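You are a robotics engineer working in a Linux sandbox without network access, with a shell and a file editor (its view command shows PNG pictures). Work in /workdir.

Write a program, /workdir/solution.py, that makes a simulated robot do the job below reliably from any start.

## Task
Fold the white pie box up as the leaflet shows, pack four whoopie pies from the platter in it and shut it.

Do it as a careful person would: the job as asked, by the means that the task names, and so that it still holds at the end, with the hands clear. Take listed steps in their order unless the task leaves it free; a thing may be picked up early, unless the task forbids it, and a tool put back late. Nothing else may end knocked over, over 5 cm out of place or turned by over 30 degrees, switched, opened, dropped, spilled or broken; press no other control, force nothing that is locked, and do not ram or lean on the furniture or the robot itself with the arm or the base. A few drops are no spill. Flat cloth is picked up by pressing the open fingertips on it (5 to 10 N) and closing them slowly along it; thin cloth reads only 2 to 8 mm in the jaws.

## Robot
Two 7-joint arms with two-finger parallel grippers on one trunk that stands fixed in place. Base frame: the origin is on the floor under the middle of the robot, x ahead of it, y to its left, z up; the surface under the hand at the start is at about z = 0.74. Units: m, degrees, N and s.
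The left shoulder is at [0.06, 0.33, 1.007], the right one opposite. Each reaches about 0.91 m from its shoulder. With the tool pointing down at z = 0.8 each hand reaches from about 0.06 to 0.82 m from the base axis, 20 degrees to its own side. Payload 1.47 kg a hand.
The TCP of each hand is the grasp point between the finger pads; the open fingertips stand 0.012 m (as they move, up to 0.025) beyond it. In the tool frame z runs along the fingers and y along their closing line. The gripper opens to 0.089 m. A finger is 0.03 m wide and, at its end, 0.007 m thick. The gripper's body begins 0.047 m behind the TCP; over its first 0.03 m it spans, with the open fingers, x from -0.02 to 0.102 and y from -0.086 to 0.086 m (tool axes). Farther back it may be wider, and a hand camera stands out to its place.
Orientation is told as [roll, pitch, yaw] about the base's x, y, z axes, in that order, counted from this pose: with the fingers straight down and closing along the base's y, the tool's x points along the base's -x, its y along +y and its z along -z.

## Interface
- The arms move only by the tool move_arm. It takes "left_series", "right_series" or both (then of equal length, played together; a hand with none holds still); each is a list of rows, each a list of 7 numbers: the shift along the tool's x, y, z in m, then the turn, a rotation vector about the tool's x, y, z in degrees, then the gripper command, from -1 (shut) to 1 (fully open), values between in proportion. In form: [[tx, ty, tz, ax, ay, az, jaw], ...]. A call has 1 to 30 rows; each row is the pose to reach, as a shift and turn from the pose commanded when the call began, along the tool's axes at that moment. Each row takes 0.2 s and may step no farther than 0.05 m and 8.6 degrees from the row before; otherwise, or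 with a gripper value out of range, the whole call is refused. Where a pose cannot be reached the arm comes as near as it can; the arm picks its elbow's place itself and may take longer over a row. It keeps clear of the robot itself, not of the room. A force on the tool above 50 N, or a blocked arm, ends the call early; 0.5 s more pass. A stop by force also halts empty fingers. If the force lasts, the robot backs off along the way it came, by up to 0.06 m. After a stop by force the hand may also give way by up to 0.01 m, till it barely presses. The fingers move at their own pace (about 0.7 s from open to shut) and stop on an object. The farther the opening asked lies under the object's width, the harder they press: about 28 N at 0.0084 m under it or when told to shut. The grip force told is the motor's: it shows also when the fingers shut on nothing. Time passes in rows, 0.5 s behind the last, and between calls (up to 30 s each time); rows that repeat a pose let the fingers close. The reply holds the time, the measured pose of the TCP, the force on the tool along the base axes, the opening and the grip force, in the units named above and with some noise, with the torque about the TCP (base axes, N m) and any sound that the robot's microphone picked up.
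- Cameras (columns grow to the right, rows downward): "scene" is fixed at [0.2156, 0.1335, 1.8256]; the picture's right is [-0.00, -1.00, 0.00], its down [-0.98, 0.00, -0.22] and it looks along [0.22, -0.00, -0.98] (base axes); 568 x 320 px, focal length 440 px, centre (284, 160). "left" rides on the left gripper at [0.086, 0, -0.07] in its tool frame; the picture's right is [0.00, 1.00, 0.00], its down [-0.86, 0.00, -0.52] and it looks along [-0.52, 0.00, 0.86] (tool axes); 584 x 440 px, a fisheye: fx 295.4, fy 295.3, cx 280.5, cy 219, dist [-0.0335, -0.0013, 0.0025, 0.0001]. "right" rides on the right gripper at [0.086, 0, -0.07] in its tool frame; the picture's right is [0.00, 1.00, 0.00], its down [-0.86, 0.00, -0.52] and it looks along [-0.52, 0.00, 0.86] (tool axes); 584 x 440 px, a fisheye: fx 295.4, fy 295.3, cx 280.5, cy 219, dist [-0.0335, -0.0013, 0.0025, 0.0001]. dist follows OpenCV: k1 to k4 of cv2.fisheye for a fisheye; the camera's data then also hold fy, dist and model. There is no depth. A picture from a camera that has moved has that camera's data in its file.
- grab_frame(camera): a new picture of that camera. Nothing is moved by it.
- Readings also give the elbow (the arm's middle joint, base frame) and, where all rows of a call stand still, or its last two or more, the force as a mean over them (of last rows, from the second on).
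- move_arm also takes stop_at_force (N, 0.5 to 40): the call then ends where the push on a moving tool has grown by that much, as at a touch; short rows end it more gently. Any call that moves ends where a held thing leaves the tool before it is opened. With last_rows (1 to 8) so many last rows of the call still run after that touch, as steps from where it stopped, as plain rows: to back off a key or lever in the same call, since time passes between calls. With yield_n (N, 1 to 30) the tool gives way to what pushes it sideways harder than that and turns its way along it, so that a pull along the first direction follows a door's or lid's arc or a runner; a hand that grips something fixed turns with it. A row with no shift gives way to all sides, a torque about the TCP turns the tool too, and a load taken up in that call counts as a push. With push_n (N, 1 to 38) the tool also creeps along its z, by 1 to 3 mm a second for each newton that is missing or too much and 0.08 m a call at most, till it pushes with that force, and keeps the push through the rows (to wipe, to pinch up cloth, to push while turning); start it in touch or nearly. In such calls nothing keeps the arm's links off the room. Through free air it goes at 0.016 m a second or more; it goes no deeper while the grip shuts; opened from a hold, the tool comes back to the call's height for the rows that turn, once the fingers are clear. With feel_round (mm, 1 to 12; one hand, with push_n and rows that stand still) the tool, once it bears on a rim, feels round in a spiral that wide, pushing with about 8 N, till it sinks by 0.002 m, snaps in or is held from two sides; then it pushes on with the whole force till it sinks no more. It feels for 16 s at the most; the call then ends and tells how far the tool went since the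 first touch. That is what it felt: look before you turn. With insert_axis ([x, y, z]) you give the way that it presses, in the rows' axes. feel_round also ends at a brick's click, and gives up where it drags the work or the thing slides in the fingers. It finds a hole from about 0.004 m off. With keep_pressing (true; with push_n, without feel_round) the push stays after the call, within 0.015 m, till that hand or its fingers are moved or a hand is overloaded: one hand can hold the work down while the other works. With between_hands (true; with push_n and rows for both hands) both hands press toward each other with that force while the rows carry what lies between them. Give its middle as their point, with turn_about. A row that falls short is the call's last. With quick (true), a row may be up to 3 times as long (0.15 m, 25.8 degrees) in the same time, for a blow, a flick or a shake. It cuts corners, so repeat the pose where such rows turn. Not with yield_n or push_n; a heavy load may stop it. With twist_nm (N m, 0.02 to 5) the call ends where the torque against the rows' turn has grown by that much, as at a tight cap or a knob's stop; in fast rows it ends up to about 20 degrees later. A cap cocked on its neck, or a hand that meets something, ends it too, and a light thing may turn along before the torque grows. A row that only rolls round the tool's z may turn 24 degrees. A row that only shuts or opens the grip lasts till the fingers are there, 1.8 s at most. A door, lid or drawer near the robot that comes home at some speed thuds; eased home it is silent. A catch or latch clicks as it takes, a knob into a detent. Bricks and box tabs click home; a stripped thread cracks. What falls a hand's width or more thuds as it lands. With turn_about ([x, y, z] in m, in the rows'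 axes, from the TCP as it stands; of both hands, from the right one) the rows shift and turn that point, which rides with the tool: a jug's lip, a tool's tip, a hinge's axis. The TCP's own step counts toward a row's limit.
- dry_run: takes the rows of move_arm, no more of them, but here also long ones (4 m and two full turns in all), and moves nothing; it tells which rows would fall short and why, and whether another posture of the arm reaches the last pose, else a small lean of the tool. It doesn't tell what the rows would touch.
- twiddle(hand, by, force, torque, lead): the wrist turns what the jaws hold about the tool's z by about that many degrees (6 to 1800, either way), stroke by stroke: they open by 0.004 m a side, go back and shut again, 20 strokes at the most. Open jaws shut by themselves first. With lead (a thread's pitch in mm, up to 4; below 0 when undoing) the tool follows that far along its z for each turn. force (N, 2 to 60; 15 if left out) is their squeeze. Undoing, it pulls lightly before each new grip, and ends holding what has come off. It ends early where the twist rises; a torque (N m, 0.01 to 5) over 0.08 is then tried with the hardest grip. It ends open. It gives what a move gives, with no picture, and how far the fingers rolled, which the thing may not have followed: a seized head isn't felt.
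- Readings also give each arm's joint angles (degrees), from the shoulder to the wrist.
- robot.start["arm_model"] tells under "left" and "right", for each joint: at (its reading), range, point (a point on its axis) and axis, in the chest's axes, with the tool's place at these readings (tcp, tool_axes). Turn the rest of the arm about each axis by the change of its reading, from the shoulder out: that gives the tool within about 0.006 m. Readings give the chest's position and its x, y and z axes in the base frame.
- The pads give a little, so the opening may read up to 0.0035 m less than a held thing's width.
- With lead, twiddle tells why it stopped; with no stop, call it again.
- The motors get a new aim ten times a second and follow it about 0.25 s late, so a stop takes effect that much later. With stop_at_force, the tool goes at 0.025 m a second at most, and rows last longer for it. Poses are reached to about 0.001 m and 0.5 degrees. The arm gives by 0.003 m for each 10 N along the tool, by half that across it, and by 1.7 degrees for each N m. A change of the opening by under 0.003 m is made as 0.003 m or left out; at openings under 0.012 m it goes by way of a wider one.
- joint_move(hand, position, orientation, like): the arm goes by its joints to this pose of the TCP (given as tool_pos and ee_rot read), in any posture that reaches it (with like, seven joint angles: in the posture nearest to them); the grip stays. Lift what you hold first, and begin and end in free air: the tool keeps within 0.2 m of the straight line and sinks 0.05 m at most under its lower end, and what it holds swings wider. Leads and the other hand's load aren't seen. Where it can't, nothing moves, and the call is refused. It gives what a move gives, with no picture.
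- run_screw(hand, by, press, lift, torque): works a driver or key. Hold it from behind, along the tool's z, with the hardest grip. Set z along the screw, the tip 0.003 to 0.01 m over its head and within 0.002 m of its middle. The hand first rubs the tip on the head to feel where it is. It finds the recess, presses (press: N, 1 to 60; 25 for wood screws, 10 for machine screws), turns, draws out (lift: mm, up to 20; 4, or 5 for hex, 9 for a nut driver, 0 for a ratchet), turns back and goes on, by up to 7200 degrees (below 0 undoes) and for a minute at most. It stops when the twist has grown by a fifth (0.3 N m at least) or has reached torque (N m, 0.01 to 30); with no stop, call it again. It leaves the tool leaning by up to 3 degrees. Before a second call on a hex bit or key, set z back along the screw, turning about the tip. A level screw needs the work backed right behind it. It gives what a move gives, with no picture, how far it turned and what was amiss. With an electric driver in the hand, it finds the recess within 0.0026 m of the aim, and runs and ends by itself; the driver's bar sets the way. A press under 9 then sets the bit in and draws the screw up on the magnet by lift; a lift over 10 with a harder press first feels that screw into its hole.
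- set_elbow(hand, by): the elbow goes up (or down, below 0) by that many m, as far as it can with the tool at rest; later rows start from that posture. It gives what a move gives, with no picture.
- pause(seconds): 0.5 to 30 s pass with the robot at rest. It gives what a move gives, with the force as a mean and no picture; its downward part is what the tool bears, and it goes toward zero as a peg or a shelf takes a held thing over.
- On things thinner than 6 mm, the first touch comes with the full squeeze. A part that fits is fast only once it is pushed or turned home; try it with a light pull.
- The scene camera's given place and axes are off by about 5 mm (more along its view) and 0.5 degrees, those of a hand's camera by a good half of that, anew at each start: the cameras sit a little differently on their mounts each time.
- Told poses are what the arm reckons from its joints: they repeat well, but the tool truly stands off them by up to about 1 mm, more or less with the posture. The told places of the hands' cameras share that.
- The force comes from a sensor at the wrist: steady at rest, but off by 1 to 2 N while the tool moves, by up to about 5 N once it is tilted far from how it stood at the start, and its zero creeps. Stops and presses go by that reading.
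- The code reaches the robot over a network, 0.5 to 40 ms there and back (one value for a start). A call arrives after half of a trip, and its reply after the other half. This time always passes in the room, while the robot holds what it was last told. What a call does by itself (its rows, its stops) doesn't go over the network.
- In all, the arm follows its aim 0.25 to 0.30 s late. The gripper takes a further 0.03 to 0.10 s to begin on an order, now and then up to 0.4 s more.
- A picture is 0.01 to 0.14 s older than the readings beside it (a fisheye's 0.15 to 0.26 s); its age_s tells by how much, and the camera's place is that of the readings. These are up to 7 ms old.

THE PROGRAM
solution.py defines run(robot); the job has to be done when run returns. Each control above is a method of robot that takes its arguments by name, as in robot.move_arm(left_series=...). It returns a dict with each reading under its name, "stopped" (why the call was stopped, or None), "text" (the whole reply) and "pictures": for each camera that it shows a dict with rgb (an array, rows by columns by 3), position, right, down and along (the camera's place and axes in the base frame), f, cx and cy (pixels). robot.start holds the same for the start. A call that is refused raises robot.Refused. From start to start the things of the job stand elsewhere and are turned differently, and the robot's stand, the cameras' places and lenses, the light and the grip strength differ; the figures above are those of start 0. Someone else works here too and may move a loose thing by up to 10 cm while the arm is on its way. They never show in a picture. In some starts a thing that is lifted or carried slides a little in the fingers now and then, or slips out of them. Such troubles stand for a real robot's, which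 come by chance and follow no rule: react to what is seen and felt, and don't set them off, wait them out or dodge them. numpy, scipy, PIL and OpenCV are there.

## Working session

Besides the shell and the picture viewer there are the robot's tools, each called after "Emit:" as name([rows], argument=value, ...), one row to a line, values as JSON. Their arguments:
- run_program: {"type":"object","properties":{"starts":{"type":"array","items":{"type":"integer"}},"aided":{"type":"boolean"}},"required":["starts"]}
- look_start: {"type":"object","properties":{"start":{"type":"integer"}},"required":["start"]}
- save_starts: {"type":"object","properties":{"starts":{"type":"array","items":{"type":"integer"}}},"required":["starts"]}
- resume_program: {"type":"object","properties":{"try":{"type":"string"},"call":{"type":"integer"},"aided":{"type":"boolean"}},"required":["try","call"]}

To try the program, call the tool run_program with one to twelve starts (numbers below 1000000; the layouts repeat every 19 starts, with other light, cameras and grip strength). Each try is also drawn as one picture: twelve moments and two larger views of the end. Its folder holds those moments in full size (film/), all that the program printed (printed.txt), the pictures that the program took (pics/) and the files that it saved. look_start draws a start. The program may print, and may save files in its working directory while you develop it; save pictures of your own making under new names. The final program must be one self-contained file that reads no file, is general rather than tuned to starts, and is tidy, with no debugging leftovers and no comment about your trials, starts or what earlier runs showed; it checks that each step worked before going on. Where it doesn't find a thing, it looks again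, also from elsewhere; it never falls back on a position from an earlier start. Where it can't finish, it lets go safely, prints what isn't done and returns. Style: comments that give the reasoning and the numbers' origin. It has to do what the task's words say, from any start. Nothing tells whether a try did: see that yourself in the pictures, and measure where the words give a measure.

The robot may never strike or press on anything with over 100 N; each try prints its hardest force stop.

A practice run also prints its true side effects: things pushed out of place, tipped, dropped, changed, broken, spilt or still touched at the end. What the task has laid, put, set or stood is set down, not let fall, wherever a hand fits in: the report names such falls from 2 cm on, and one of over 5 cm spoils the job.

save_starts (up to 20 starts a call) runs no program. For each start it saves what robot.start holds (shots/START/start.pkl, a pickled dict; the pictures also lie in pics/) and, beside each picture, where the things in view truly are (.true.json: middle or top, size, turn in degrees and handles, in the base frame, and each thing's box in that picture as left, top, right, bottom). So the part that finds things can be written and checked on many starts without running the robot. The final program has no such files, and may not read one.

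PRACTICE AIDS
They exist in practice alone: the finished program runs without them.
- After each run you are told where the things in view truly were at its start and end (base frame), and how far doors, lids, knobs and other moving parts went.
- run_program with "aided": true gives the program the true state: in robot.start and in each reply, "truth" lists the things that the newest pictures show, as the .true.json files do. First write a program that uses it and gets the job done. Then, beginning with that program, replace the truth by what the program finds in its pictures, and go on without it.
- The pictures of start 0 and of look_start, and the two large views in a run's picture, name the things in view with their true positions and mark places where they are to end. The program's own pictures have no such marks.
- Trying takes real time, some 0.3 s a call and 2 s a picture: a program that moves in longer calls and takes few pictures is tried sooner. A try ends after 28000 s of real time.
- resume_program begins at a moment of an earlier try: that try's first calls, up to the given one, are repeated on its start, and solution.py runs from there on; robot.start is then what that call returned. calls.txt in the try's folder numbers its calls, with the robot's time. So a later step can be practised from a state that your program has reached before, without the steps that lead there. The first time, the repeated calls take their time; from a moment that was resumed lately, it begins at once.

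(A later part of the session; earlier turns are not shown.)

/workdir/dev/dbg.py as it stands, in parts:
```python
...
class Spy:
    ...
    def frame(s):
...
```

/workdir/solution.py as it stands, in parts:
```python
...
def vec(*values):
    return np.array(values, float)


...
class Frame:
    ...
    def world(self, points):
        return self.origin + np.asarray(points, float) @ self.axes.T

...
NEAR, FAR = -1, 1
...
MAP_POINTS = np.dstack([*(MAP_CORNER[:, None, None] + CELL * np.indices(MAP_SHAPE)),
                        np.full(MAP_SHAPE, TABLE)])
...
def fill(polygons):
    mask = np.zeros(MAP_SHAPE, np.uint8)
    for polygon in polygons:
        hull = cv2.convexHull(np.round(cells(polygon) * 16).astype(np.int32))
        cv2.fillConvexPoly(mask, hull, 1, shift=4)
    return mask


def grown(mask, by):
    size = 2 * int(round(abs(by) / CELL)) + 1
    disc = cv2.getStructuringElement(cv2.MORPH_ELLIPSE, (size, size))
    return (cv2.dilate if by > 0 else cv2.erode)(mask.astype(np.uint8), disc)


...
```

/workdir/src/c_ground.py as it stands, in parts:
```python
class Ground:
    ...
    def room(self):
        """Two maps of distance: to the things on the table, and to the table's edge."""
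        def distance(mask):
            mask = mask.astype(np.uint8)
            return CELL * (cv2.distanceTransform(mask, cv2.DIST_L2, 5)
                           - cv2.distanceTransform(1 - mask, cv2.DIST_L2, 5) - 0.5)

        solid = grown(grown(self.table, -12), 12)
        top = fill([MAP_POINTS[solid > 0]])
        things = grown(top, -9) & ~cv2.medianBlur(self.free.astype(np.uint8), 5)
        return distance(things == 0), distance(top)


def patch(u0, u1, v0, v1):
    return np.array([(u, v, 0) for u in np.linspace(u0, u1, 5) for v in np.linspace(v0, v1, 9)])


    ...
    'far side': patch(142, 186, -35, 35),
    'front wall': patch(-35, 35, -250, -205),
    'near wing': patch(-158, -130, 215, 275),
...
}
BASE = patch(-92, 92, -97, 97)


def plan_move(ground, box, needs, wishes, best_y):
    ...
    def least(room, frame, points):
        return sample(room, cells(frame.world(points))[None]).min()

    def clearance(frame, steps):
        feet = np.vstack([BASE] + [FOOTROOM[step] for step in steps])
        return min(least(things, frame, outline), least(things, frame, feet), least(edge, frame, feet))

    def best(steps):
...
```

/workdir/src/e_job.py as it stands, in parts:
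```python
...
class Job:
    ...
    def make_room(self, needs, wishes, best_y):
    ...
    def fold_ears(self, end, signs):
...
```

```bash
    def heading(self, hand):
        """The tool's yaw, counted the way round that this wrist can turn."""
        y_axis = self.aim[hand][1][:, 1]
        low = -45 if hand == L else -315
        return (np.degrees(np.arctan2(-y_axis[0], y_axis[1])) - low) % 360 + low

    def face(self, yaws):
        """Spin upright hands about their own axes, which may go at 24 degrees a row."""
        for _ in range(2):  # a row's turn is told from the call's start, so it must stay under 180
            turns = {hand: np.clip(yaw - self.heading(hand), -170, 170) for hand, yaw in yaws.items()}
            count = int(np.ceil(max(map(abs, turns.values())) / 22 - 0.02))
            if count:
                self.play({hand: [(self.aim[hand][0], self.aim[hand][1] @ rz(-turn * k / count), self.aim[hand][2])
                                  for k in range(1, count + 1)] for hand, turn in turns.items()})

E
cat > src/e_job.py <<'E'

# ---------------------------------------------------------------------------------- folding

class Lever:
    """Raises a panel that lies flat on the table, where no finger fits under it. One fingertip
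    pushes into the panel's free edge and lifts it by friction; the hand then twists so that the
    other finger, now under the card, takes over. The other hand holds the card down meanwhile."""

    def __init__(self, job, hand, crease, out, across, length, lift, push, turn=np.eye(3)):
        self.job, self.arms, self.box, self.hand = job, job.arms, job.box, hand
        self.crease, self.out, self.across = vec(*crease, 0), vec(*out, 0), vec(*across, 0)
        self.length, self.lift, self.push, self.turn = length, lift, push, turn
        self.edge = self.floor = 0.0

    def pose(self, out, up, twist=0, lean=0):
        """The foremost finger corner this far out from the crease, the lowest this high."""
        turn = about(np.cross(self.across, self.out), twist) @ about(np.cross(UP, self.across), lean)
        corners = np.array([27 * k * self.across - 15 * self.out for k in (-1, 1)]) @ turn.T
        tips = (self.crease + self.out * (out + self.edge - (corners @ self.out).min())
                + UP * (up + self.floor - corners[:, 2].min()))
        return self.box.pose(tips, turn @ self.turn, 40)

    def approach(self, spot, tilt, force):
        arms, hand, holder = self.arms, self.hand, OTHER[self.hand]
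        arms.go(hand, self.pose(self.length + 9, 80, 5), wait=1)
        self.job.confirm(hand)
        arms.go(hand, self.pose(self.length + 9, 9, 5), wait=1)
        self.floor = arms.touch(hand)
        if abs(self.floor) > 2.2:
            raise Trouble('the fingers did not land on the table beside the card')
        self.unloaded, self.give = arms.force(hand), arms.give(hand)
        self.holding = self.job.hold(holder, spot, tilt, force)

    def play(self, rows):
        """Rows are (out, up, push inwards, push upwards, twist, lean). The holding hand pushes
        back against most of the inward force. Returns the force against the fingers."""
        out = self.box.axes @ self.out
        forces = [UP * row[3] - out * row[2] for row in rows]
        self.arms.play({
            self.hand: [shifted(self.pose(*row[:2], *row[4:]), self.give @ force)
                        for row, force in zip(rows, forces)],
            OTHER[self.hand]: [self.holding(-0.75 * force * (1, 1, 0)) for force in forces]})
        return (self.arms.force(self.hand) - self.unloaded) @ out

    def stroke(self):
        """Bring the panel upright and ease it back to where it stays."""
        length, push = self.length, self.push
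        self.play([(length + 4, 0, 0, -2, 5)] + [(length, 0, push * k, -2.5, 5) for k in (0, 0.3, 0.65, 1, 1)])
        self.edge += (self.arms.measured(self.hand)[0] - self.pose(length, 0, 5)[0]) @ self.box.axes @ self.out

        def lift(angle):  # the crease's resistance at the edge: it yields at 14 degrees, then softens
            return self.lift * np.interp(angle, (0, 14, 60, 90), (0, 1, 0.75, 0.65))

        gap = 7  # leaning 8 degrees lifts the first finger this far, and the card with it
        first = np.degrees(gap / length)
        rows = [(length, 0, push, lift(first * k) - 1, 5, 8 * k) for k in (0.1, 0.25, 0.45, 0.65, 0.85, 1)]
        rows += [(length, 0, 0.9 * push, lift(first) - 1, twist, 8) for twist in (3, 1, -1, -3, -5)]
        for angle in np.r_[np.linspace(first, 30, int(length / 10))[1:], np.arange(36, 89, 6.5)]:
            inwards = min(0.9 * push, 1.25 * lift(angle) / sind(angle))
            upwards = max(-1, (lift(angle) - inwards * sind(angle)) / cosd(angle))
            below = np.interp(angle, (25, 88), (gap, 2 * gap))
            rows.append((length * cosd(angle), length * sind(angle) - below, inwards, upwards, -5, 8))
        self.play(rows + rows[-1:])
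        self.play([(length * cosd(angle) + clear, length * sind(angle) - 2 * gap, 0, 0, -5, 8)
                   for angle, clear in ((80, 0), (70, 0), (60, 0), (50, 1), (42, 4), (38, 8))])

    def leave(self):
        self.arms.go(self.hand, self.pose(self.length + 12, 0.6 * self.length), self.pose(self.length + 12, 100))


OTHER = {L: R, R: L}
HOME = {L: (170, 20), R: (-90, 0)}  # v and yaw of the hands over the box between steps
HOME_HEIGHT = 255                   # from here each camera sees nearly the whole blank
LEAN_AWAY = {L: rx(-35), R: rx(35)}  # a holding hand leans to its own side, clear of the other
PLACES = ((36, 37), (-36, 37), (36, -35), (-36, -35))


class Job:
    def __init__(self, robot):
        self.arms, self.ground = Arms(robot), Ground()
        self.mounts = {L: np.zeros(6), R: np.zeros(6)}
        self.box = None

    # ------------------------------------------------------------------------------ looking

    def view(self, hand):
        return View(hand, self.arms.picture(hand), self.mounts[hand])

    def home(self, over):
        """Both hands straight up out of the work, then high above this place, open for the view."""
        arms = self.arms
        for hand in list(arms.pressing):
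            arms.ease(hand)
        arms.go_both({hand: [arms.raised(hand, 100),
                             Frame(*over[:2]).pose((0, v, HOME_HEIGHT), rz(arms.heading(hand)), WIDE)]
                      for hand, (v, _) in HOME.items()})
        arms.face({hand: yaw for hand, (_, yaw) in HOME.items()})
        arms.go_both({hand: [arms.aim[hand]] for hand in HOME})

    def survey(self):
        """Find the flat blank. Seen from opposite headings, a camera's mounting error shows with
        opposite signs, so the same fit also takes it from 3 mm down to about 1."""
        self.home((400, 150))
        views = [self.view(hand) for hand in (L, R)]
        self.arms.face({L: 180, R: -180})
        self.arms.go_both({hand: [self.arms.offset(hand, (30, 60, 0))] for hand in (L, R)}, wait=2)
        views += [self.view(hand) for hand in (L, R)]
        box = search_box(views, Box(430, 200, 0), np.arange(-60, 61, 5))
        self.box, quality = fit_box(views, box, {}, self.mounts)
        self.ground.add(views, self.box)
        return quality

    def look(self, expected=None):
        """Go home and fit the box again, starting from the folds expected after the last step."""
        expected = expected or {}
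        self.home(self.box.place)
        views = [self.view(hand) for hand in (L, R)]
        box = self.box.folded(expected)
        spread = {name: 20 if name in expected else 2 for name, angle in box.folds.items()
                  if angle or name in expected}
        self.box, quality = fit_box(views, box, spread)
        self.ground.add(views, self.box)
        return quality

    def confirm(self, hand):
        """Just before touching, check that the box still stands where it was seen."""
        self.view(hand)

    # ------------------------------------------------------------------------------ handling

    def hold(self, hand, spot, tilt, force):
        self.arms.go(hand, self.box.pose((*spot, 90), tilt), self.box.pose((*spot, 11), tilt), wait=1)
        self.arms.touch(hand)
        return self.arms.press(hand, force)

    def pinch(self, hand, wall, turn):
        """Take an upright panel between the fingers at this point."""
        arms, box = self.arms, self.box
        above = vec(wall[0] * 1.05, wall[1], 100)
        arms.go(hand, box.pose(above, turn, 44), wait=1)
        self.confirm(hand)
        arms.go(hand, box.pose((*above[:2], wall[2]), turn, 44))
        arms.go(hand, box.pose(wall, turn, 20), wait=1)
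        arms.go(hand, box.pose(wall, turn, 0), wait=3)
        if not 1 < arms.opening(hand) < 5:
            raise Trouble('the fingers did not close on the card')
        arms.pressing.add(hand)

    def unpinch(self, hand):
        self.arms.pressing.discard(hand)
        self.arms.jaw(hand, 36)

    def make_room(self, needs, wishes, best_y):
        for _ in range(3):
            way = plan_move(self.ground, self.box, needs, wishes, best_y)
            if not way:
                return
            (self.slide_tray if self.box.folds['inner wall'] else self.slide_blank)(way)
            self.box = Box(*way[-1].place, self.box.folds)
            self.look()

    def slide_blank(self, way):
        """Two fingertips far apart press with 8 N and draw the blank along; it takes 2.6 N each."""
        arms, box = self.arms, self.box
        spots, turns = {L: vec(0, 210, 0), R: vec(0, -125, 0)}, {L: rz(45), R: rz(-30)}

        def pose(frame, hand, height):
            return frame.pose(spots[hand] + height * UP, turns[hand])

        arms.go_both({hand: [pose(box, hand, 80)] for hand in spots}, wait=1)
        self.confirm(L)
        arms.go_both({hand: [pose(box, hand, 12)] for hand in spots}, wait=1)
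        heights = {hand: arms.touch(hand) for hand in spots}
        paths = {}
        for hand, height in heights.items():
            give = arms.give(hand)
            poses = [pose(frame, hand, height) for frame in [box] + way]
            moves = [np.zeros(3)] + [b[0] - a[0] for a, b in zip(poses, poses[1:])]
            paths[hand] = [shifted(each, give @ (2.6 * move / (np.linalg.norm(move) + 0.5) - 8 * UP))
                           for each, move in zip(poses, moves)]
            paths[hand] += [paths[hand][-1], pose(way[-1], hand, height + 2)]
        arms.play(paths)

    def slide_tray(self, way):
        arms = self.arms

        def pose(frame, height, opening):
            return frame.pose((0, -93, height), opening=opening)

        arms.go(R, pose(self.box, 85, 40), wait=1)
        self.confirm(R)
        arms.go(R, pose(self.box, 25, 40))
        arms.go(R, pose(self.box, 25, 18), wait=1)
        arms.go(R, pose(self.box, 25, 0), wait=3)
        arms.go(R, *[pose(frame, 25, 0) for frame in way], wait=2)
        arms.go(R, pose(way[-1], 25, 36), wait=2)

    # ------------------------------------------------------------------------------ the steps

    def raise_side(self, sign):
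        name = SIDE_NAME[sign] + ' side'
        self.make_room([name], ['far side', 'front wall'], 260)
        hand = R if sign == NEAR else L
        lever = Lever(self, hand, (sign * 91.5, 0), (sign, 0), (0, sign), 50.5, 5.6, 12)
        lever.approach((-sign * 10, -sign * 15), LEAN_AWAY[OTHER[hand]], 24)
        lever.stroke()
        lever.play([(50, 22, 0, 0, -2, 4), (50, 24, 0, 0)])
        rows = [(36, 25, 0, 0), (26, 30, 2, 0), (15, 34, 3, 0), (5, 34, 4, 0), (-5, 34, 4, 0), (-13, 34, 4, -1),
                (-21, 34, 4, -2), (-28, 33, 4, -3), (-33, 31, 4, -3), (-36, 29, 4, -4)]
        lever.play(rows + rows[-1:] * 20)
        lever.play([(out, up, 0, 0) for out, up in ((-33, 32), (-28, 38), (-15, 46), (0, 53), (10, 60), (10, 90))])
        self.arms.go(hand, self.box.pose((sign * 90, 120 * sign, 130), opening=40))
        return {name: 81}

    def fold_ears(self, end, signs):
        arms, box = self.arms, self.box
        hand, along = (R, -1) if end == 'front' else (L, 1)
        self.hold(OTHER[hand], (0, 20 if hand == R else 10), LEAN_AWAY[OTHER[hand]], 17)
        for sign in signs:
            def pose(u, v, height=22):
                return box.pose((sign * u, along * v, height))

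            arms.go(hand, pose(130, 128, 90), wait=1)
            self.confirm(hand)
            arms.go(hand, pose(130, 128))
            arms.go(hand, pose(78, 128), pose(55, 115), pose(57, 69), step=12, wait=15)
            arms.go(hand, pose(55, 110), pose(55, 112, 90), step=20)
        arms.go(hand, box.pose((0, along * 200, 130)))
        return {f'{SIDE_NAME[sign]} {end} ear': 86 for sign in signs}

    def raise_front(self):
        self.make_room(['front wall'], [], 260)
        self.arms.face({R: -90})
        lever = Lever(self, R, (0, -96.5), (0, -1), (-1, 0), 108, 2.6, 8, rz(-90))
        lever.approach((0, 0), LEAN_AWAY[L], 22)
        lever.stroke()
        lever.leave()
        return {'front wall': 39}

    def roll_front(self):
        arms, box = self.arms, self.box

        def face(wall, roll, along=38):
            """A point on the inner wall's outer face and its normal, for these two angles."""
            normal = vec(0, -sind(wall + roll), -cosd(wall + roll))
            ahead = vec(0, -cosd(wall + roll), sind(wall + roll))
            top = vec(0, -96.5 - 51.2 * cosd(wall), 1.5 + 51.2 * sind(wall))
            return top + along * ahead + 7 * (ahead if roll <= 90 else vec(0, 1, 0)) + 1.5 * normal, normal

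        def across(tilt):
            return vec(0, cosd(tilt), sind(tilt))

        def shut_on(point, normal, tilt):
            return box.pose(point + 7 * abs(across(tilt) @ normal) * normal, rx(tilt))

        def inner_on(point, tilt, opening):
            return box.pose(point - across(tilt) * opening / 2, rx(tilt), opening)

        def outer_on(height, tilt, opening):
            return box.pose(vec(0, -98, height) + across(tilt) * opening / 2, rx(tilt), opening)

        def squeeze(height, tilt):
            arms.go(R, (*outer_on(height, tilt, arms.opening(R))[:2], 0), wait=3)

        arms.face({L: 90})
        self.pinch(L, (91.5, 35, 22), rx(-30) @ rz(90))
        rest = box.folds['front wall']
        clear = -117 - 108 * cosd(rest)
        arms.go(R, box.pose((0, clear - 5, 115), rx(30)), box.pose((0, clear, 108 * sind(rest) - 20), rx(30)))
        arms.go(R, *[shut_on(*face(wall, 0, 36), 30) for wall in np.linspace(rest - 4, 85, 6)], step=16)
        give = arms.give(R)
        arms.go(R, *[shifted(shut_on(*face(90, roll, 36), 30), -give @ box.axes @ face(90, roll)[1] * min(5, roll / 10))
                     for roll in (0, 15, 30, 45, 60, 75, 85, 95, 100)], step=8, wait=10)
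        arms.go(R, *[shut_on(*face(wall, roll), tilt) for wall, roll, tilt in (
            (90, 90, 32), (80, 75, 36), (70, 65, 40), (55, 60, 43), (40, 55, 45), (30, 50, 45))], step=12)
        arms.go(R, inner_on(face(30, 50)[0], 45, 62), step=8, wait=3)
        for wall, roll, tilt in ((45, 60, 45), (55, 63, 45), (65, 65, 45), (75, 70, 44), (83, 78, 41)):
            arms.go(R, inner_on(face(wall, roll)[0], tilt, 62), step=8, wait=1)
        for roll, tilt in ((90, 35), (105, 30), (120, 24), (135, 17), (150, 11)):
            point, normal = face(90, roll)
            arms.go(R, shifted(inner_on(point, tilt, (point[1] + 98) / cosd(tilt)), give @ (-5 * normal[2] * UP)),
                    step=6, wait=2)
        arms.go(R, outer_on(6, 5, 29), step=3, wait=2)
        arms.go(R, outer_on(6, 3, 23), step=3, wait=2)
        for height in (6, 9, 12, 15, 18):
            squeeze(height, 3)
            if arms.opening(R) < 14:
                break
        for height in (12, 9, 7):
            squeeze(height, 0)
        closed = arms.opening(R) < 11.5
        arms.jaw(R, 40)
        if not closed:
            raise Trouble('the inner wall did not close on the front wall')
        self.unpinch(L)
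        arms.go_both({L: [arms.raised(L, 100), box.pose((60, 120, 140), rz(90), 36)],
                      R: [arms.raised(R, 80)]})
        arms.go(R, box.pose((0, -92, 80)), wait=3)
        arms.go(R, box.pose((0, -92, 64)), wait=1)
        arms.touch(R)
        arms.press(R, 28)
        arms.go(R, arms.aim[R], wait=15)
        arms.ease(R)
        return {'front wall': 89.5, 'wall top': 85, 'inner wall': 94, 'near side': 89, 'far side': 89,
                'near front ear': 89.5, 'far front ear': 89.5}

    def crease_wing(self, sign):
        name = SIDE_NAME[sign] + ' wing'
        self.make_room([name, 'front grip'], ['far wing', 'flap'], 130)
        self.arms.face({R: -180 if sign == NEAR else 0})
        lever = Lever(self, L, (sign * 87, 245), (sign, 0), (0, 1), 42.5, 6, 12)
        lever.approach((-sign * 22, 228), rx(42) @ rz(180 * (sign == NEAR)), 24)
        lever.stroke()
        length, radius, top = 42.5, 30.5, 160
        lever.play([(length, 18, 0, 0, -2, 4), (length, 19.5, 0, 0)])
        rows = [(length * cosd(angle) + 1.5, min(radius, length * sind(angle) - 8), 3 * (angle > 50), 0)
                for angle in (45, 60, 75, 90)]
        rows += [(radius * cosd(angle) + 1.5 * sind(angle), 1.5 + radius * sind(angle) - 1.5 * cosd(angle),
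                  5 * sind(angle), 5 * cosd(angle)) for angle in np.arange(100, top + 1, 10)]
        lever.play(rows + rows[-1:] * 20)
        lever.play([((radius + clear) * cosd(angle), (radius + clear) * sind(angle) + 3, 0, 0) for angle, clear in (
            (top - 8, 0), (top - 25, 2), (top - 45, 5), (105, 12), (90, 22), (85, 60))])
        self.arms.go(L, self.box.pose((sign * 100, 340, 130), opening=40))
        return {name: 92}

    def crease_flap(self):
        self.make_room(['flap', 'front grip'], [], 130)
        self.arms.face({L: 270})
        lever = Lever(self, L, (0, 330.5), (0, 1), (1, 0), 42.5, 6, 12, rz(-90))
        lever.approach((-15, 225), rx(42), 24)
        lever.stroke()
        lever.leave()
        return {'flap': 45}

    def raise_lid(self):
        arms, box = self.arms, self.box
        crease, grip = vec(0, 96.5, 1.5), vec(87, 270, 20)

        def pose(angle, opening=0, above=0):
            return box.pose(crease + rx(angle) @ (grip + above * UP - crease), rx(angle - 25) @ rz(-90), opening)

        arms.face({L: 270})
        self.hold(R, (0, 10), LEAN_AWAY[R], 18)
        self.pinch(L, grip, rx(-25) @ rz(-90))
        arms.go(L, *map(pose, [*range(5, 90, 5), 88]), step=20, wait=12)
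        arms.go(L, *map(pose, range(80, 30, -5)), step=20, wait=1)
        self.unpinch(L)
        arms.go(L, pose(35, 36, 90))
        return {'back wall': 31}

    def pack(self):
        arms, box = self.arms, self.box
        for place in PLACES:
            arms.go(L, box.pose((0, 260, HOME_HEIGHT + 20), rz(20), WIDE))
            arms.go(R, Frame(490, -170).pose((0, 0, HOME_HEIGHT), opening=WIDE), wait=1)
            pie = Frame(*self.find_pie()[:2], box.yaw - 45)
            arms.go(R, pie.pose((0, 0, 70), opening=74), wait=1)
            pie = Frame(*self.find_pie(pie)[:2], box.yaw - 45)
            arms.go(R, pie.pose((0, 0, 50), opening=74), pie.pose((0, 0, 17), opening=74), step=25, wait=1)
            arms.go(R, pie.pose((0, 0, 17), opening=56), wait=1)
            arms.go(R, pie.pose((0, 0, 17), opening=47), wait=3)
            arms.go(R, pie.pose((0, 0, 72), opening=47), step=20, carrying=True, wait=1)
            self.view(R)
            arms.go(R, box.pose((*place, 72), rz(-45), 47), step=30, carrying=True, wait=1)
            self.view(R)
            arms.go(R, box.pose((*place, 14), rz(-45), 47), step=20, carrying=True)
            arms.go(R, box.pose((*place, 8), rz(-45), 47), step=3, carrying=True, wait=1)
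            arms.go(R, box.pose((*place, 8), rz(-45), 64), wait=2)
            arms.go(R, box.pose((*place, 90), rz(-45), 64), step=30)
            self.look()
            box = self.box

    def shut(self):
        arms, box = self.arms, self.box

        def corner(point, tilt, way):
            """The shut fingers with their narrow face towards way * v and that face's tip here."""
            return box.pose(vec(*point) - way * 15 * vec(0, cosd(tilt), sind(tilt)), rx(tilt) @ rz(90 * way))

        def on_lid(wall, lid, along, inwards):
            return (vec(0, 96.5 + 51.2 * cosd(wall), 1.5 + 51.2 * sind(wall))
                    + rx(wall + lid) @ vec(0, along, inwards))

        def behind_lid(wall, lid, along, tilt):
            return corner(on_lid(wall, lid, along, -1.5), tilt, -1)

        def on_flap(lid, flap):
            return corner(on_lid(90, lid, 182.8 + 26 * cosd(flap) + 1.5 * sind(flap),
                                 26 * sind(flap) - 1.5 * cosd(flap)), 12, 1)

        arms.face({L: 270, R: -270})
        arms.go(R, corner((0, -115, 100), 15, 1), wait=1)
        self.confirm(R)
        arms.go(R, corner((0, -108, 30), 15, 1), corner((0, -98, 30), 15, 1))
        arms.go(L, corner((0, 400, 240), -10, -1), corner((0, 385, 45), -30, -1), behind_lid(10, 0, 168, -30))
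        arms.go(L, *[behind_lid(*each, -30) for each in (
            (20, 0, 168), (35, 0, 166), (50, 0, 165), (65, 0, 164), (80, 0, 162), (90, 0, 160), (90, 15, 157),
            (90, 30, 155))], behind_lid(90, 45, 153, -24), step=15, wait=1)
        arms.go(R, corner((0, -150, 40), 12, 1), corner((0, -150, 170), 12, 1))
        arms.go(L, behind_lid(90, 54, 152, -20), behind_lid(90, 62, 152, -16), step=15, wait=1)
        self.view(R)
        arms.go(R, shifted(on_flap(62, 45), 25 * UP))
        arms.go(R, on_flap(63, 51), step=8, wait=1)
        arms.pressing.add(R)
        arms.go(L, arms.offset(L, box.axes @ (0, 10, 20)), step=8)
        arms.go(L, corner((0, 120, 130), -16, -1), corner((0, 112, 44), -16, -1))
        backing = corner((0, 98, 44), -16, -1)
        arms.go(L, backing, step=5, wait=1)
        self.view(R)
        give = {hand: arms.give(hand) for hand in (L, R)}
        for lid, flap in ((63, 60), (63, 70), (63, 80), (64, 90), (66, 100), (70, 104), (74, 104), (77, 103), (80, 101)):
            force = box.axes @ vec(0, sind(lid), -cosd(lid)) * 5 * min(1, (flap - 45) / 50)
            arms.go_both({R: [shifted(on_flap(lid, flap), give[R] @ force)],
                          L: [shifted(backing, -give[L] @ (force * (1, 1, 0)))]}, step=4, wait=1)
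        arms.go_both({R: [shifted(on_flap(80, 97), box.axes @ (0, -8, 0))], L: [backing]}, step=3, wait=2)
        arms.pressing.clear()
        arms.go(R, arms.offset(R, box.axes @ (0, -10, 0)), arms.offset(R, box.axes @ (0, -10, 45)),
                box.pose((0, -62, 105), rz(90)))
        arms.go(R, box.pose((0, -66, 80), rz(90)), box.pose((0, -66, 53), rz(90)), step=3, wait=10)
        arms.go(R, box.pose((0, -66, 70), rz(90)), step=4)
        arms.go(L, arms.offset(L, box.axes @ (0, 20, 0)))
        return {'back wall': 88, 'lid': 92, 'flap': 87, 'near back ear': 89.5, 'far back ear': 89.5}

    def run(self):
        self.survey()
        for step in self.steps():
            self.look(step())

    def steps(self):
        def back_ears():
            self.make_room(['front grip'], ['near wing', 'far wing', 'flap'], 130)
            return self.fold_ears('back', (NEAR, FAR))

        return [lambda: self.raise_side(NEAR), lambda: self.raise_side(FAR),
                lambda: self.fold_ears('front', (NEAR, FAR)), self.raise_front, self.roll_front, back_ears,
                lambda: self.crease_wing(NEAR), lambda: self.crease_wing(FAR), self.crease_flap,
                self.raise_lid, self.pack, self.shut]


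def run(robot):
    Job(robot).run()
E
cat > dev/dbg.py <<'E'


# ================================================================= development hooks
import sys, traceback, functools
np.set_printoptions(suppress=True, precision=1, linewidth=200)
_log = open('log.txt', 'w')
def log(*a):
    _log.write(' '.join(str(x) for x in a) + '\n'); _log.flush()
class Spy:
    def __init__(s, robot):
        s.r = robot; s.start = robot.start; s.Refused = robot.Refused; s.n = 0; s.T = {}; s.pies = []; s.job = None
    def __getattr__(s, name):
        def call(**kw):
            r = getattr(s.r, name)(**kw); s.n += 1
            t = r.get('truth')
            if t:
                t = t['things'] if isinstance(t, dict) else t
                s.pies = [x for x in t if x['name'] == 'whoopie pie']
                s.T = {x['name'].replace('white pie box ', '').replace('left ', 'near ').replace('right ', 'far ').replace('lid wing', 'wing').replace('lid flap', 'flap'): x for x in t}
            if name != 'grab_frame':
                extra = [l[:260] for l in r['text'].split('\n') if not l.startswith(('left_', 'right_', 'time_s', 'chest', 'left joints', 'right joints')) and 'as much as was asked' not in l and 'stops so far' not in l]
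                if extra: log('   >>', s.n, extra)
                f = sys._getframe(1); where = []
                while f and len(where) < 2:
                    if f.f_code.co_qualname.split('.')[0] in ('Job', 'Lever'): where.append('%s:%d' % (f.f_code.co_name, f.f_lineno))
                    f = f.f_back
                if s.job and s.job.box and not where[0].startswith('home'):
                    a = s.job.arms; old = a.reply; a.reply = r; F = s.job.box
                    log('     #%d t%.0f' % (s.n, r['time_s']), '<'.join(where), *['| %s %s F%s w%.1f g%.0f' % (h[0], F.local(a.tips(h)), a.force(h) @ F.axes, a.opening(h), r[h + '_grip_force']) for h in (L, R) if h + '_series' in kw], s.changed())
                    a.reply = old
            return r
        return call
    def folds(s): return {k: v['now'] for k, v in s.T.items() if 'now' in v}
    def changed(s):
        old = s.__dict__.setdefault('old', {}); new = s.folds()
        if 'white pie box' in s.T:
            b = s.T['white pie box']; new.update(X=b['centre'][0] * 1000, Y=b['centre'][1] * 1000, Z=b['centre'][2] * 1000, yaw=b['yaw'])
        c = {k: round(v, 1) for k, v in new.items() if abs(v - old.get(k, 0)) > 1.5}; old.update(c)
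        return c or ''
    def frame(s):
        P = {'front wall': (0, -96.5), 'back wall': (0, 96.5), 'near side': (-91.5, 0), 'far side': (91.5, 0), 'white pie box': (0, 0)}
        K = [k for k in P if k in s.T]
        if 'white pie box' not in K: return None
        U = np.array([P[k] for k in K], float); X = np.array([s.T[k].get('pivot', s.T[k]['centre'])[:2] for k in K]) * 1000
        if len(K) < 3: return vec(*X[-1], s.T['white pie box']['yaw'])
        u = U - U.mean(0); x = X - X.mean(0)
        yaw = np.degrees(np.arctan2((u[:, 0] * x[:, 1] - u[:, 1] * x[:, 0]).sum(), (u * x).sum()))
        return vec(*(X.mean(0) - rz(yaw)[:2, :2] @ U.mean(0)), yaw)
def _wrap(name):
    orig = getattr(Job, name)
    def f(self, *a, **k):
        q = orig(self, *a, **k); s = self.arms.robot; t = s.frame(); tf = s.folds()
        log('#%d %s' % (s.n, name.upper()), 'q', q if q is None else round(float(q), 2), self.box.place, 'err', None if t is None else self.box.place - t,
            {n: (round(float(v)), tf.get(n)) for n, v in self.box.folds.items() if (abs(v - tf[n]) > 3 if n in tf else False) or (a and a[0] and n in a[0])},
            'clicks', self.arms.clicks, 'pies', [tuple(np.round(self.box.local(np.array(p['centre']) * 1000)).tolist()) for p in s.pies] if name == 'survey' or self.box.folds['back wall'] else '')
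        if name == 'survey': log('   mounts', self.mounts)
        if TRUTH and t is not None:
            self.box = Box(*t, {n: (tf.get(n, v) if v else 0.0) for n, v in self.box.folds.items()})
        return q
    setattr(Job, name, f)
_wrap('look'); _wrap('survey')
def _step(name):
    orig = getattr(Job, name)
    def f(self, *a, **k):
        log('== %s' % name, *[x for x in a if not isinstance(x, list)], 'call', self.arms.robot.n, *([len(a[0]), a[0][-1].place] if name.startswith('slide') else []))
        return orig(self, *a, **k)
    setattr(Job, name, f)
for _n in 'raise_side fold_ears raise_front roll_front crease_wing crease_flap raise_lid pack shut slide_blank slide_tray'.split(): _step(_n)
def run(robot):
    s = Spy(robot); job = Job(s); s.job = job
    try: job.run()
    except Exception: log(traceback.format_exc())
    log('END', s.n, job.arms.reply['time_s'], s.folds())
E
cat > dev/aided.py <<'E'
TRUTH = True
def _find(self, near=None):
    self.view(R); s = self.arms.robot
    P = [np.array(p['centre']) * 1000 for p in s.pies]; P = [p for p in P if np.abs(self.box.local(p)[:2]).max() > 90]
    p = min(P, key=lambda p: np.linalg.norm(p - (near.origin if near else self.box.origin))); log('   pie', p)
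    return p
Job.find_pie = _find
E
cat src/*.py dev/dbg.py dev/aided.py > solution.py; python -c "import solution" && rm -f log.txt
cat > /tmp/v/t.py <<'E'
exec(open('/workdir/dev/tv.py').read()); exec(open('/workdir/src/c_ground.py').read())
ims=[]
for s in range(19):
    t0=time.time()
    mounts={L:np.zeros(6),R:np.zeros(6)}
    V=[View(h,tools.load(f'shots/{s}/pics/000_{h}.png'),mounts[h]) for h in (L,R)]
    b=search_box(V,Box(430,200,0),np.arange(-45,46,5))
    b,q=fit_box(V,b,{},mounts)
    g=Ground(); g.add(V,b); th,ed=g.room()
    im=V[0].from_above().astype(np.uint8).copy(); im[th<0]=im[th<0]//2+np.uint8([120,0,0]); im[np.abs(ed)<3]=(255,255,0)
    try:
        w=plan_move(g,b,['near side'],['far side','front wall'],260)
        print(s,b.place,len(w),w and w[-1].place,time.time()-t0)
        for f in w[-1:]:
            for c in Box(*f.place).corners().values(): cv2.polylines(im,[np.round(cells(c[::2])).astype(np.int32)],True,(0,255,0))
    except Trouble as e: print(s,e)
    ims.append(im[::-1,::-1])
ims.append(ims[0]*0)
Image.fromarray(np.vstack([np.hstack(ims[i:i+4]) for i in range(0,20,4)])).save('/tmp/v/a.png')
E
python /tmp/v/t.py
```

```text
0 [441.49 244.96  -5.28] 0 [] 0.5607995986938477
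1 [483.03 204.57  10.69] 9 [425. 260.   0.] 0.6091089248657227
2 [387.81 221.41  19.63] 10 [425. 260.   0.] 0.6658098697662354
3 [389.31 124.06 -20.77] 19 [475. 260.   0.] 0.6121888160705566
4 there is no room on the table to work on the box
5 [463.65 191.03 -18.15] 14 [430. 260.   8.] 0.6331088542938232
6 [363.78 133.62  10.73] 14 [395. 260.   0.] 0.6353521347045898
7 [477.77  92.83  -9.  ] 15 [485. 240.  -8.] 0.6454911231994629
8 [415.8  253.07  22.75] 8 [470. 260.   8.] 0.6249651908874512
9 [412.94 173.6   -3.01] 9 [430. 260.   0.] 0.6273224353790283
10 [453.9   97.92 -13.92] 17 [455. 260.   0.] 0.6483616828918457
11 [406.79 210.16 -22.25] 12 [455. 260.   0.] 0.6155486106872559
12 [415.47 117.27 -30.18] 16 [435. 260.   0.] 0.6311051845550537
13 [491.3  206.65  20.15] 11 [440. 260.   0.] 0.6099529266357422
14 [448.45 243.86  26.73] 14 [440. 260.   0.] 0.6130661964416504
15 [384.8  213.25  -6.65] 7 [435. 260.  -0.] 0.6912896633148193
16 [411.73 164.4   -0.16] 9 [380. 240.  -4.] 0.6173572540283203
17 [503.23 291.26  -2.41] 4 [485. 260.   0.] 0.6284058094024658
18 [374.05 288.97 -17.24] 9 [410. 260.   0.] 0.607698917388916
```

View /tmp/v/a.png

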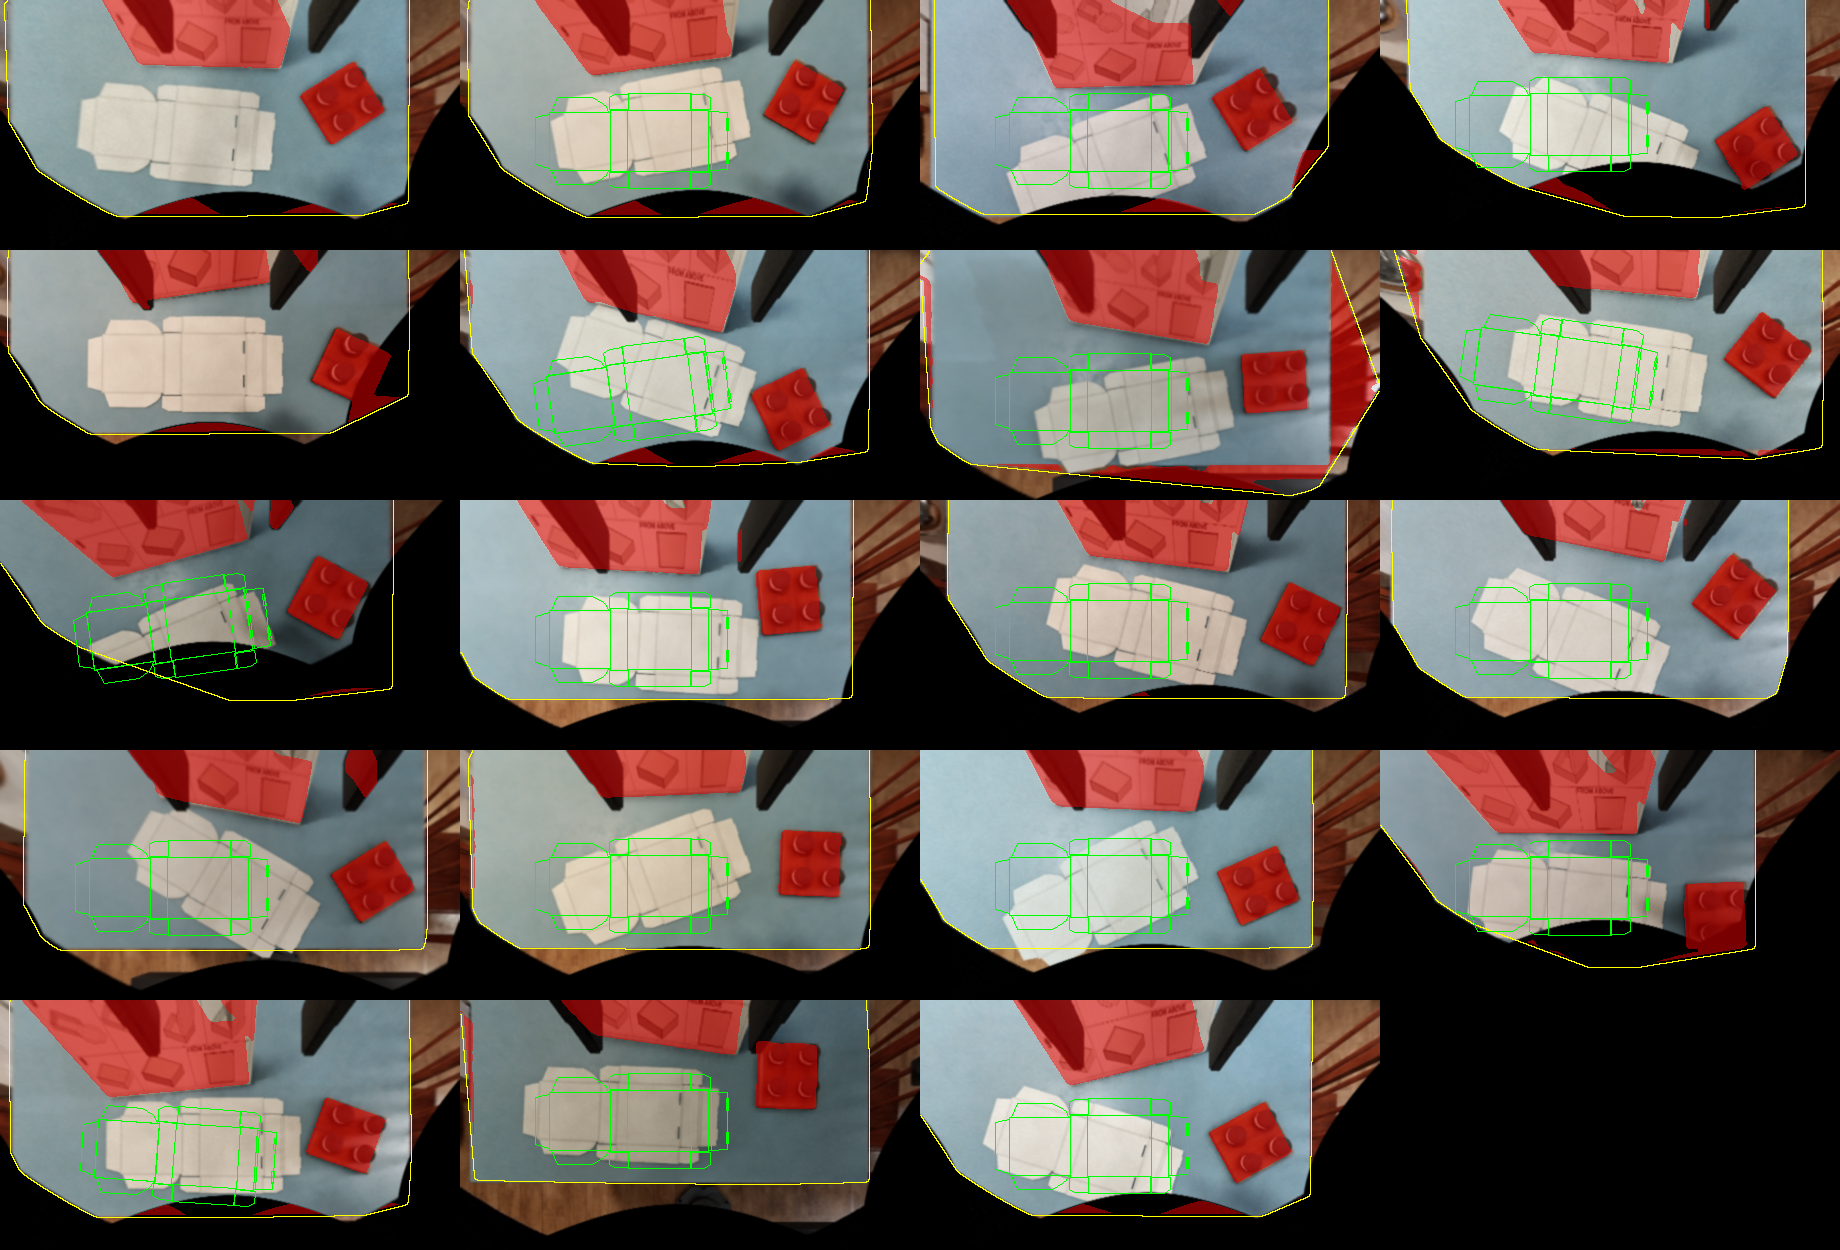

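```bash
cd /workdir; python - <<'E'
s=open('src/c_ground.py').read()
s=s.replace("""        solid = grown(grown(self.table, -12), 12)
        top = fill([MAP_POINTS[solid > 0]])
""","""        # Bluish patches off the table are small; 2000 cells are a hand's area.
        _, parts, stats, _ = cv2.connectedComponentsWithStats(grown(self.table, -9))
        large = 1 + np.flatnonzero(stats[1:, cv2.CC_STAT_AREA] > 2000)
        top = grown(fill([MAP_POINTS[np.isin(parts, large)]]), 9)
""")
s=s.replace("""    'front wall': patch(""","""    'front ears': patch(115, 145, -135, -121),
    'front wall': patch(""")
s=s.replace("""BASE = patch(-92, 92, -97, 97)
""","""BASE = patch(-92, 92, -97, 97)
RIGHT_SHOULDER, RIGHT_REACH = vec(60, -330), 725  # with the tool upright; only the far ear is near it
""")
s=s.replace("""        return min(least(things, frame, outline), least(things, frame, feet), least(edge, frame, feet))
""","""        spare = RIGHT_REACH - 12 - np.linalg.norm(frame.world((130, -128, 0))[:2] - RIGHT_SHOULDER)
        return min(least(things, frame, outline), least(things, frame, feet), least(edge, frame, feet),
                   spare if 'front ears' in steps else np.inf)
""")
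open('src/c_ground.py','w').write(s)
s=open('src/e_job.py').read()
s=s.replace("['far side', 'front wall'], 260)","['far side', 'front ears', 'front wall'], 260)")
s=s.replace("""        def back_ears():""","""        def front_ears():
            self.make_room(['front ears'], ['front wall'], 260)
            return self.fold_ears('front', (NEAR, FAR))

        def back_ears():""").replace("lambda: self.fold_ears('front', (NEAR, FAR)), self","front_ears, self")
open('src/e_job.py','w').write(s)
E
cat src/*.py dev/dbg.py dev/aided.py > solution.py; python -c "import solution" && rm -f log.txt
```

```text
(no output)
```

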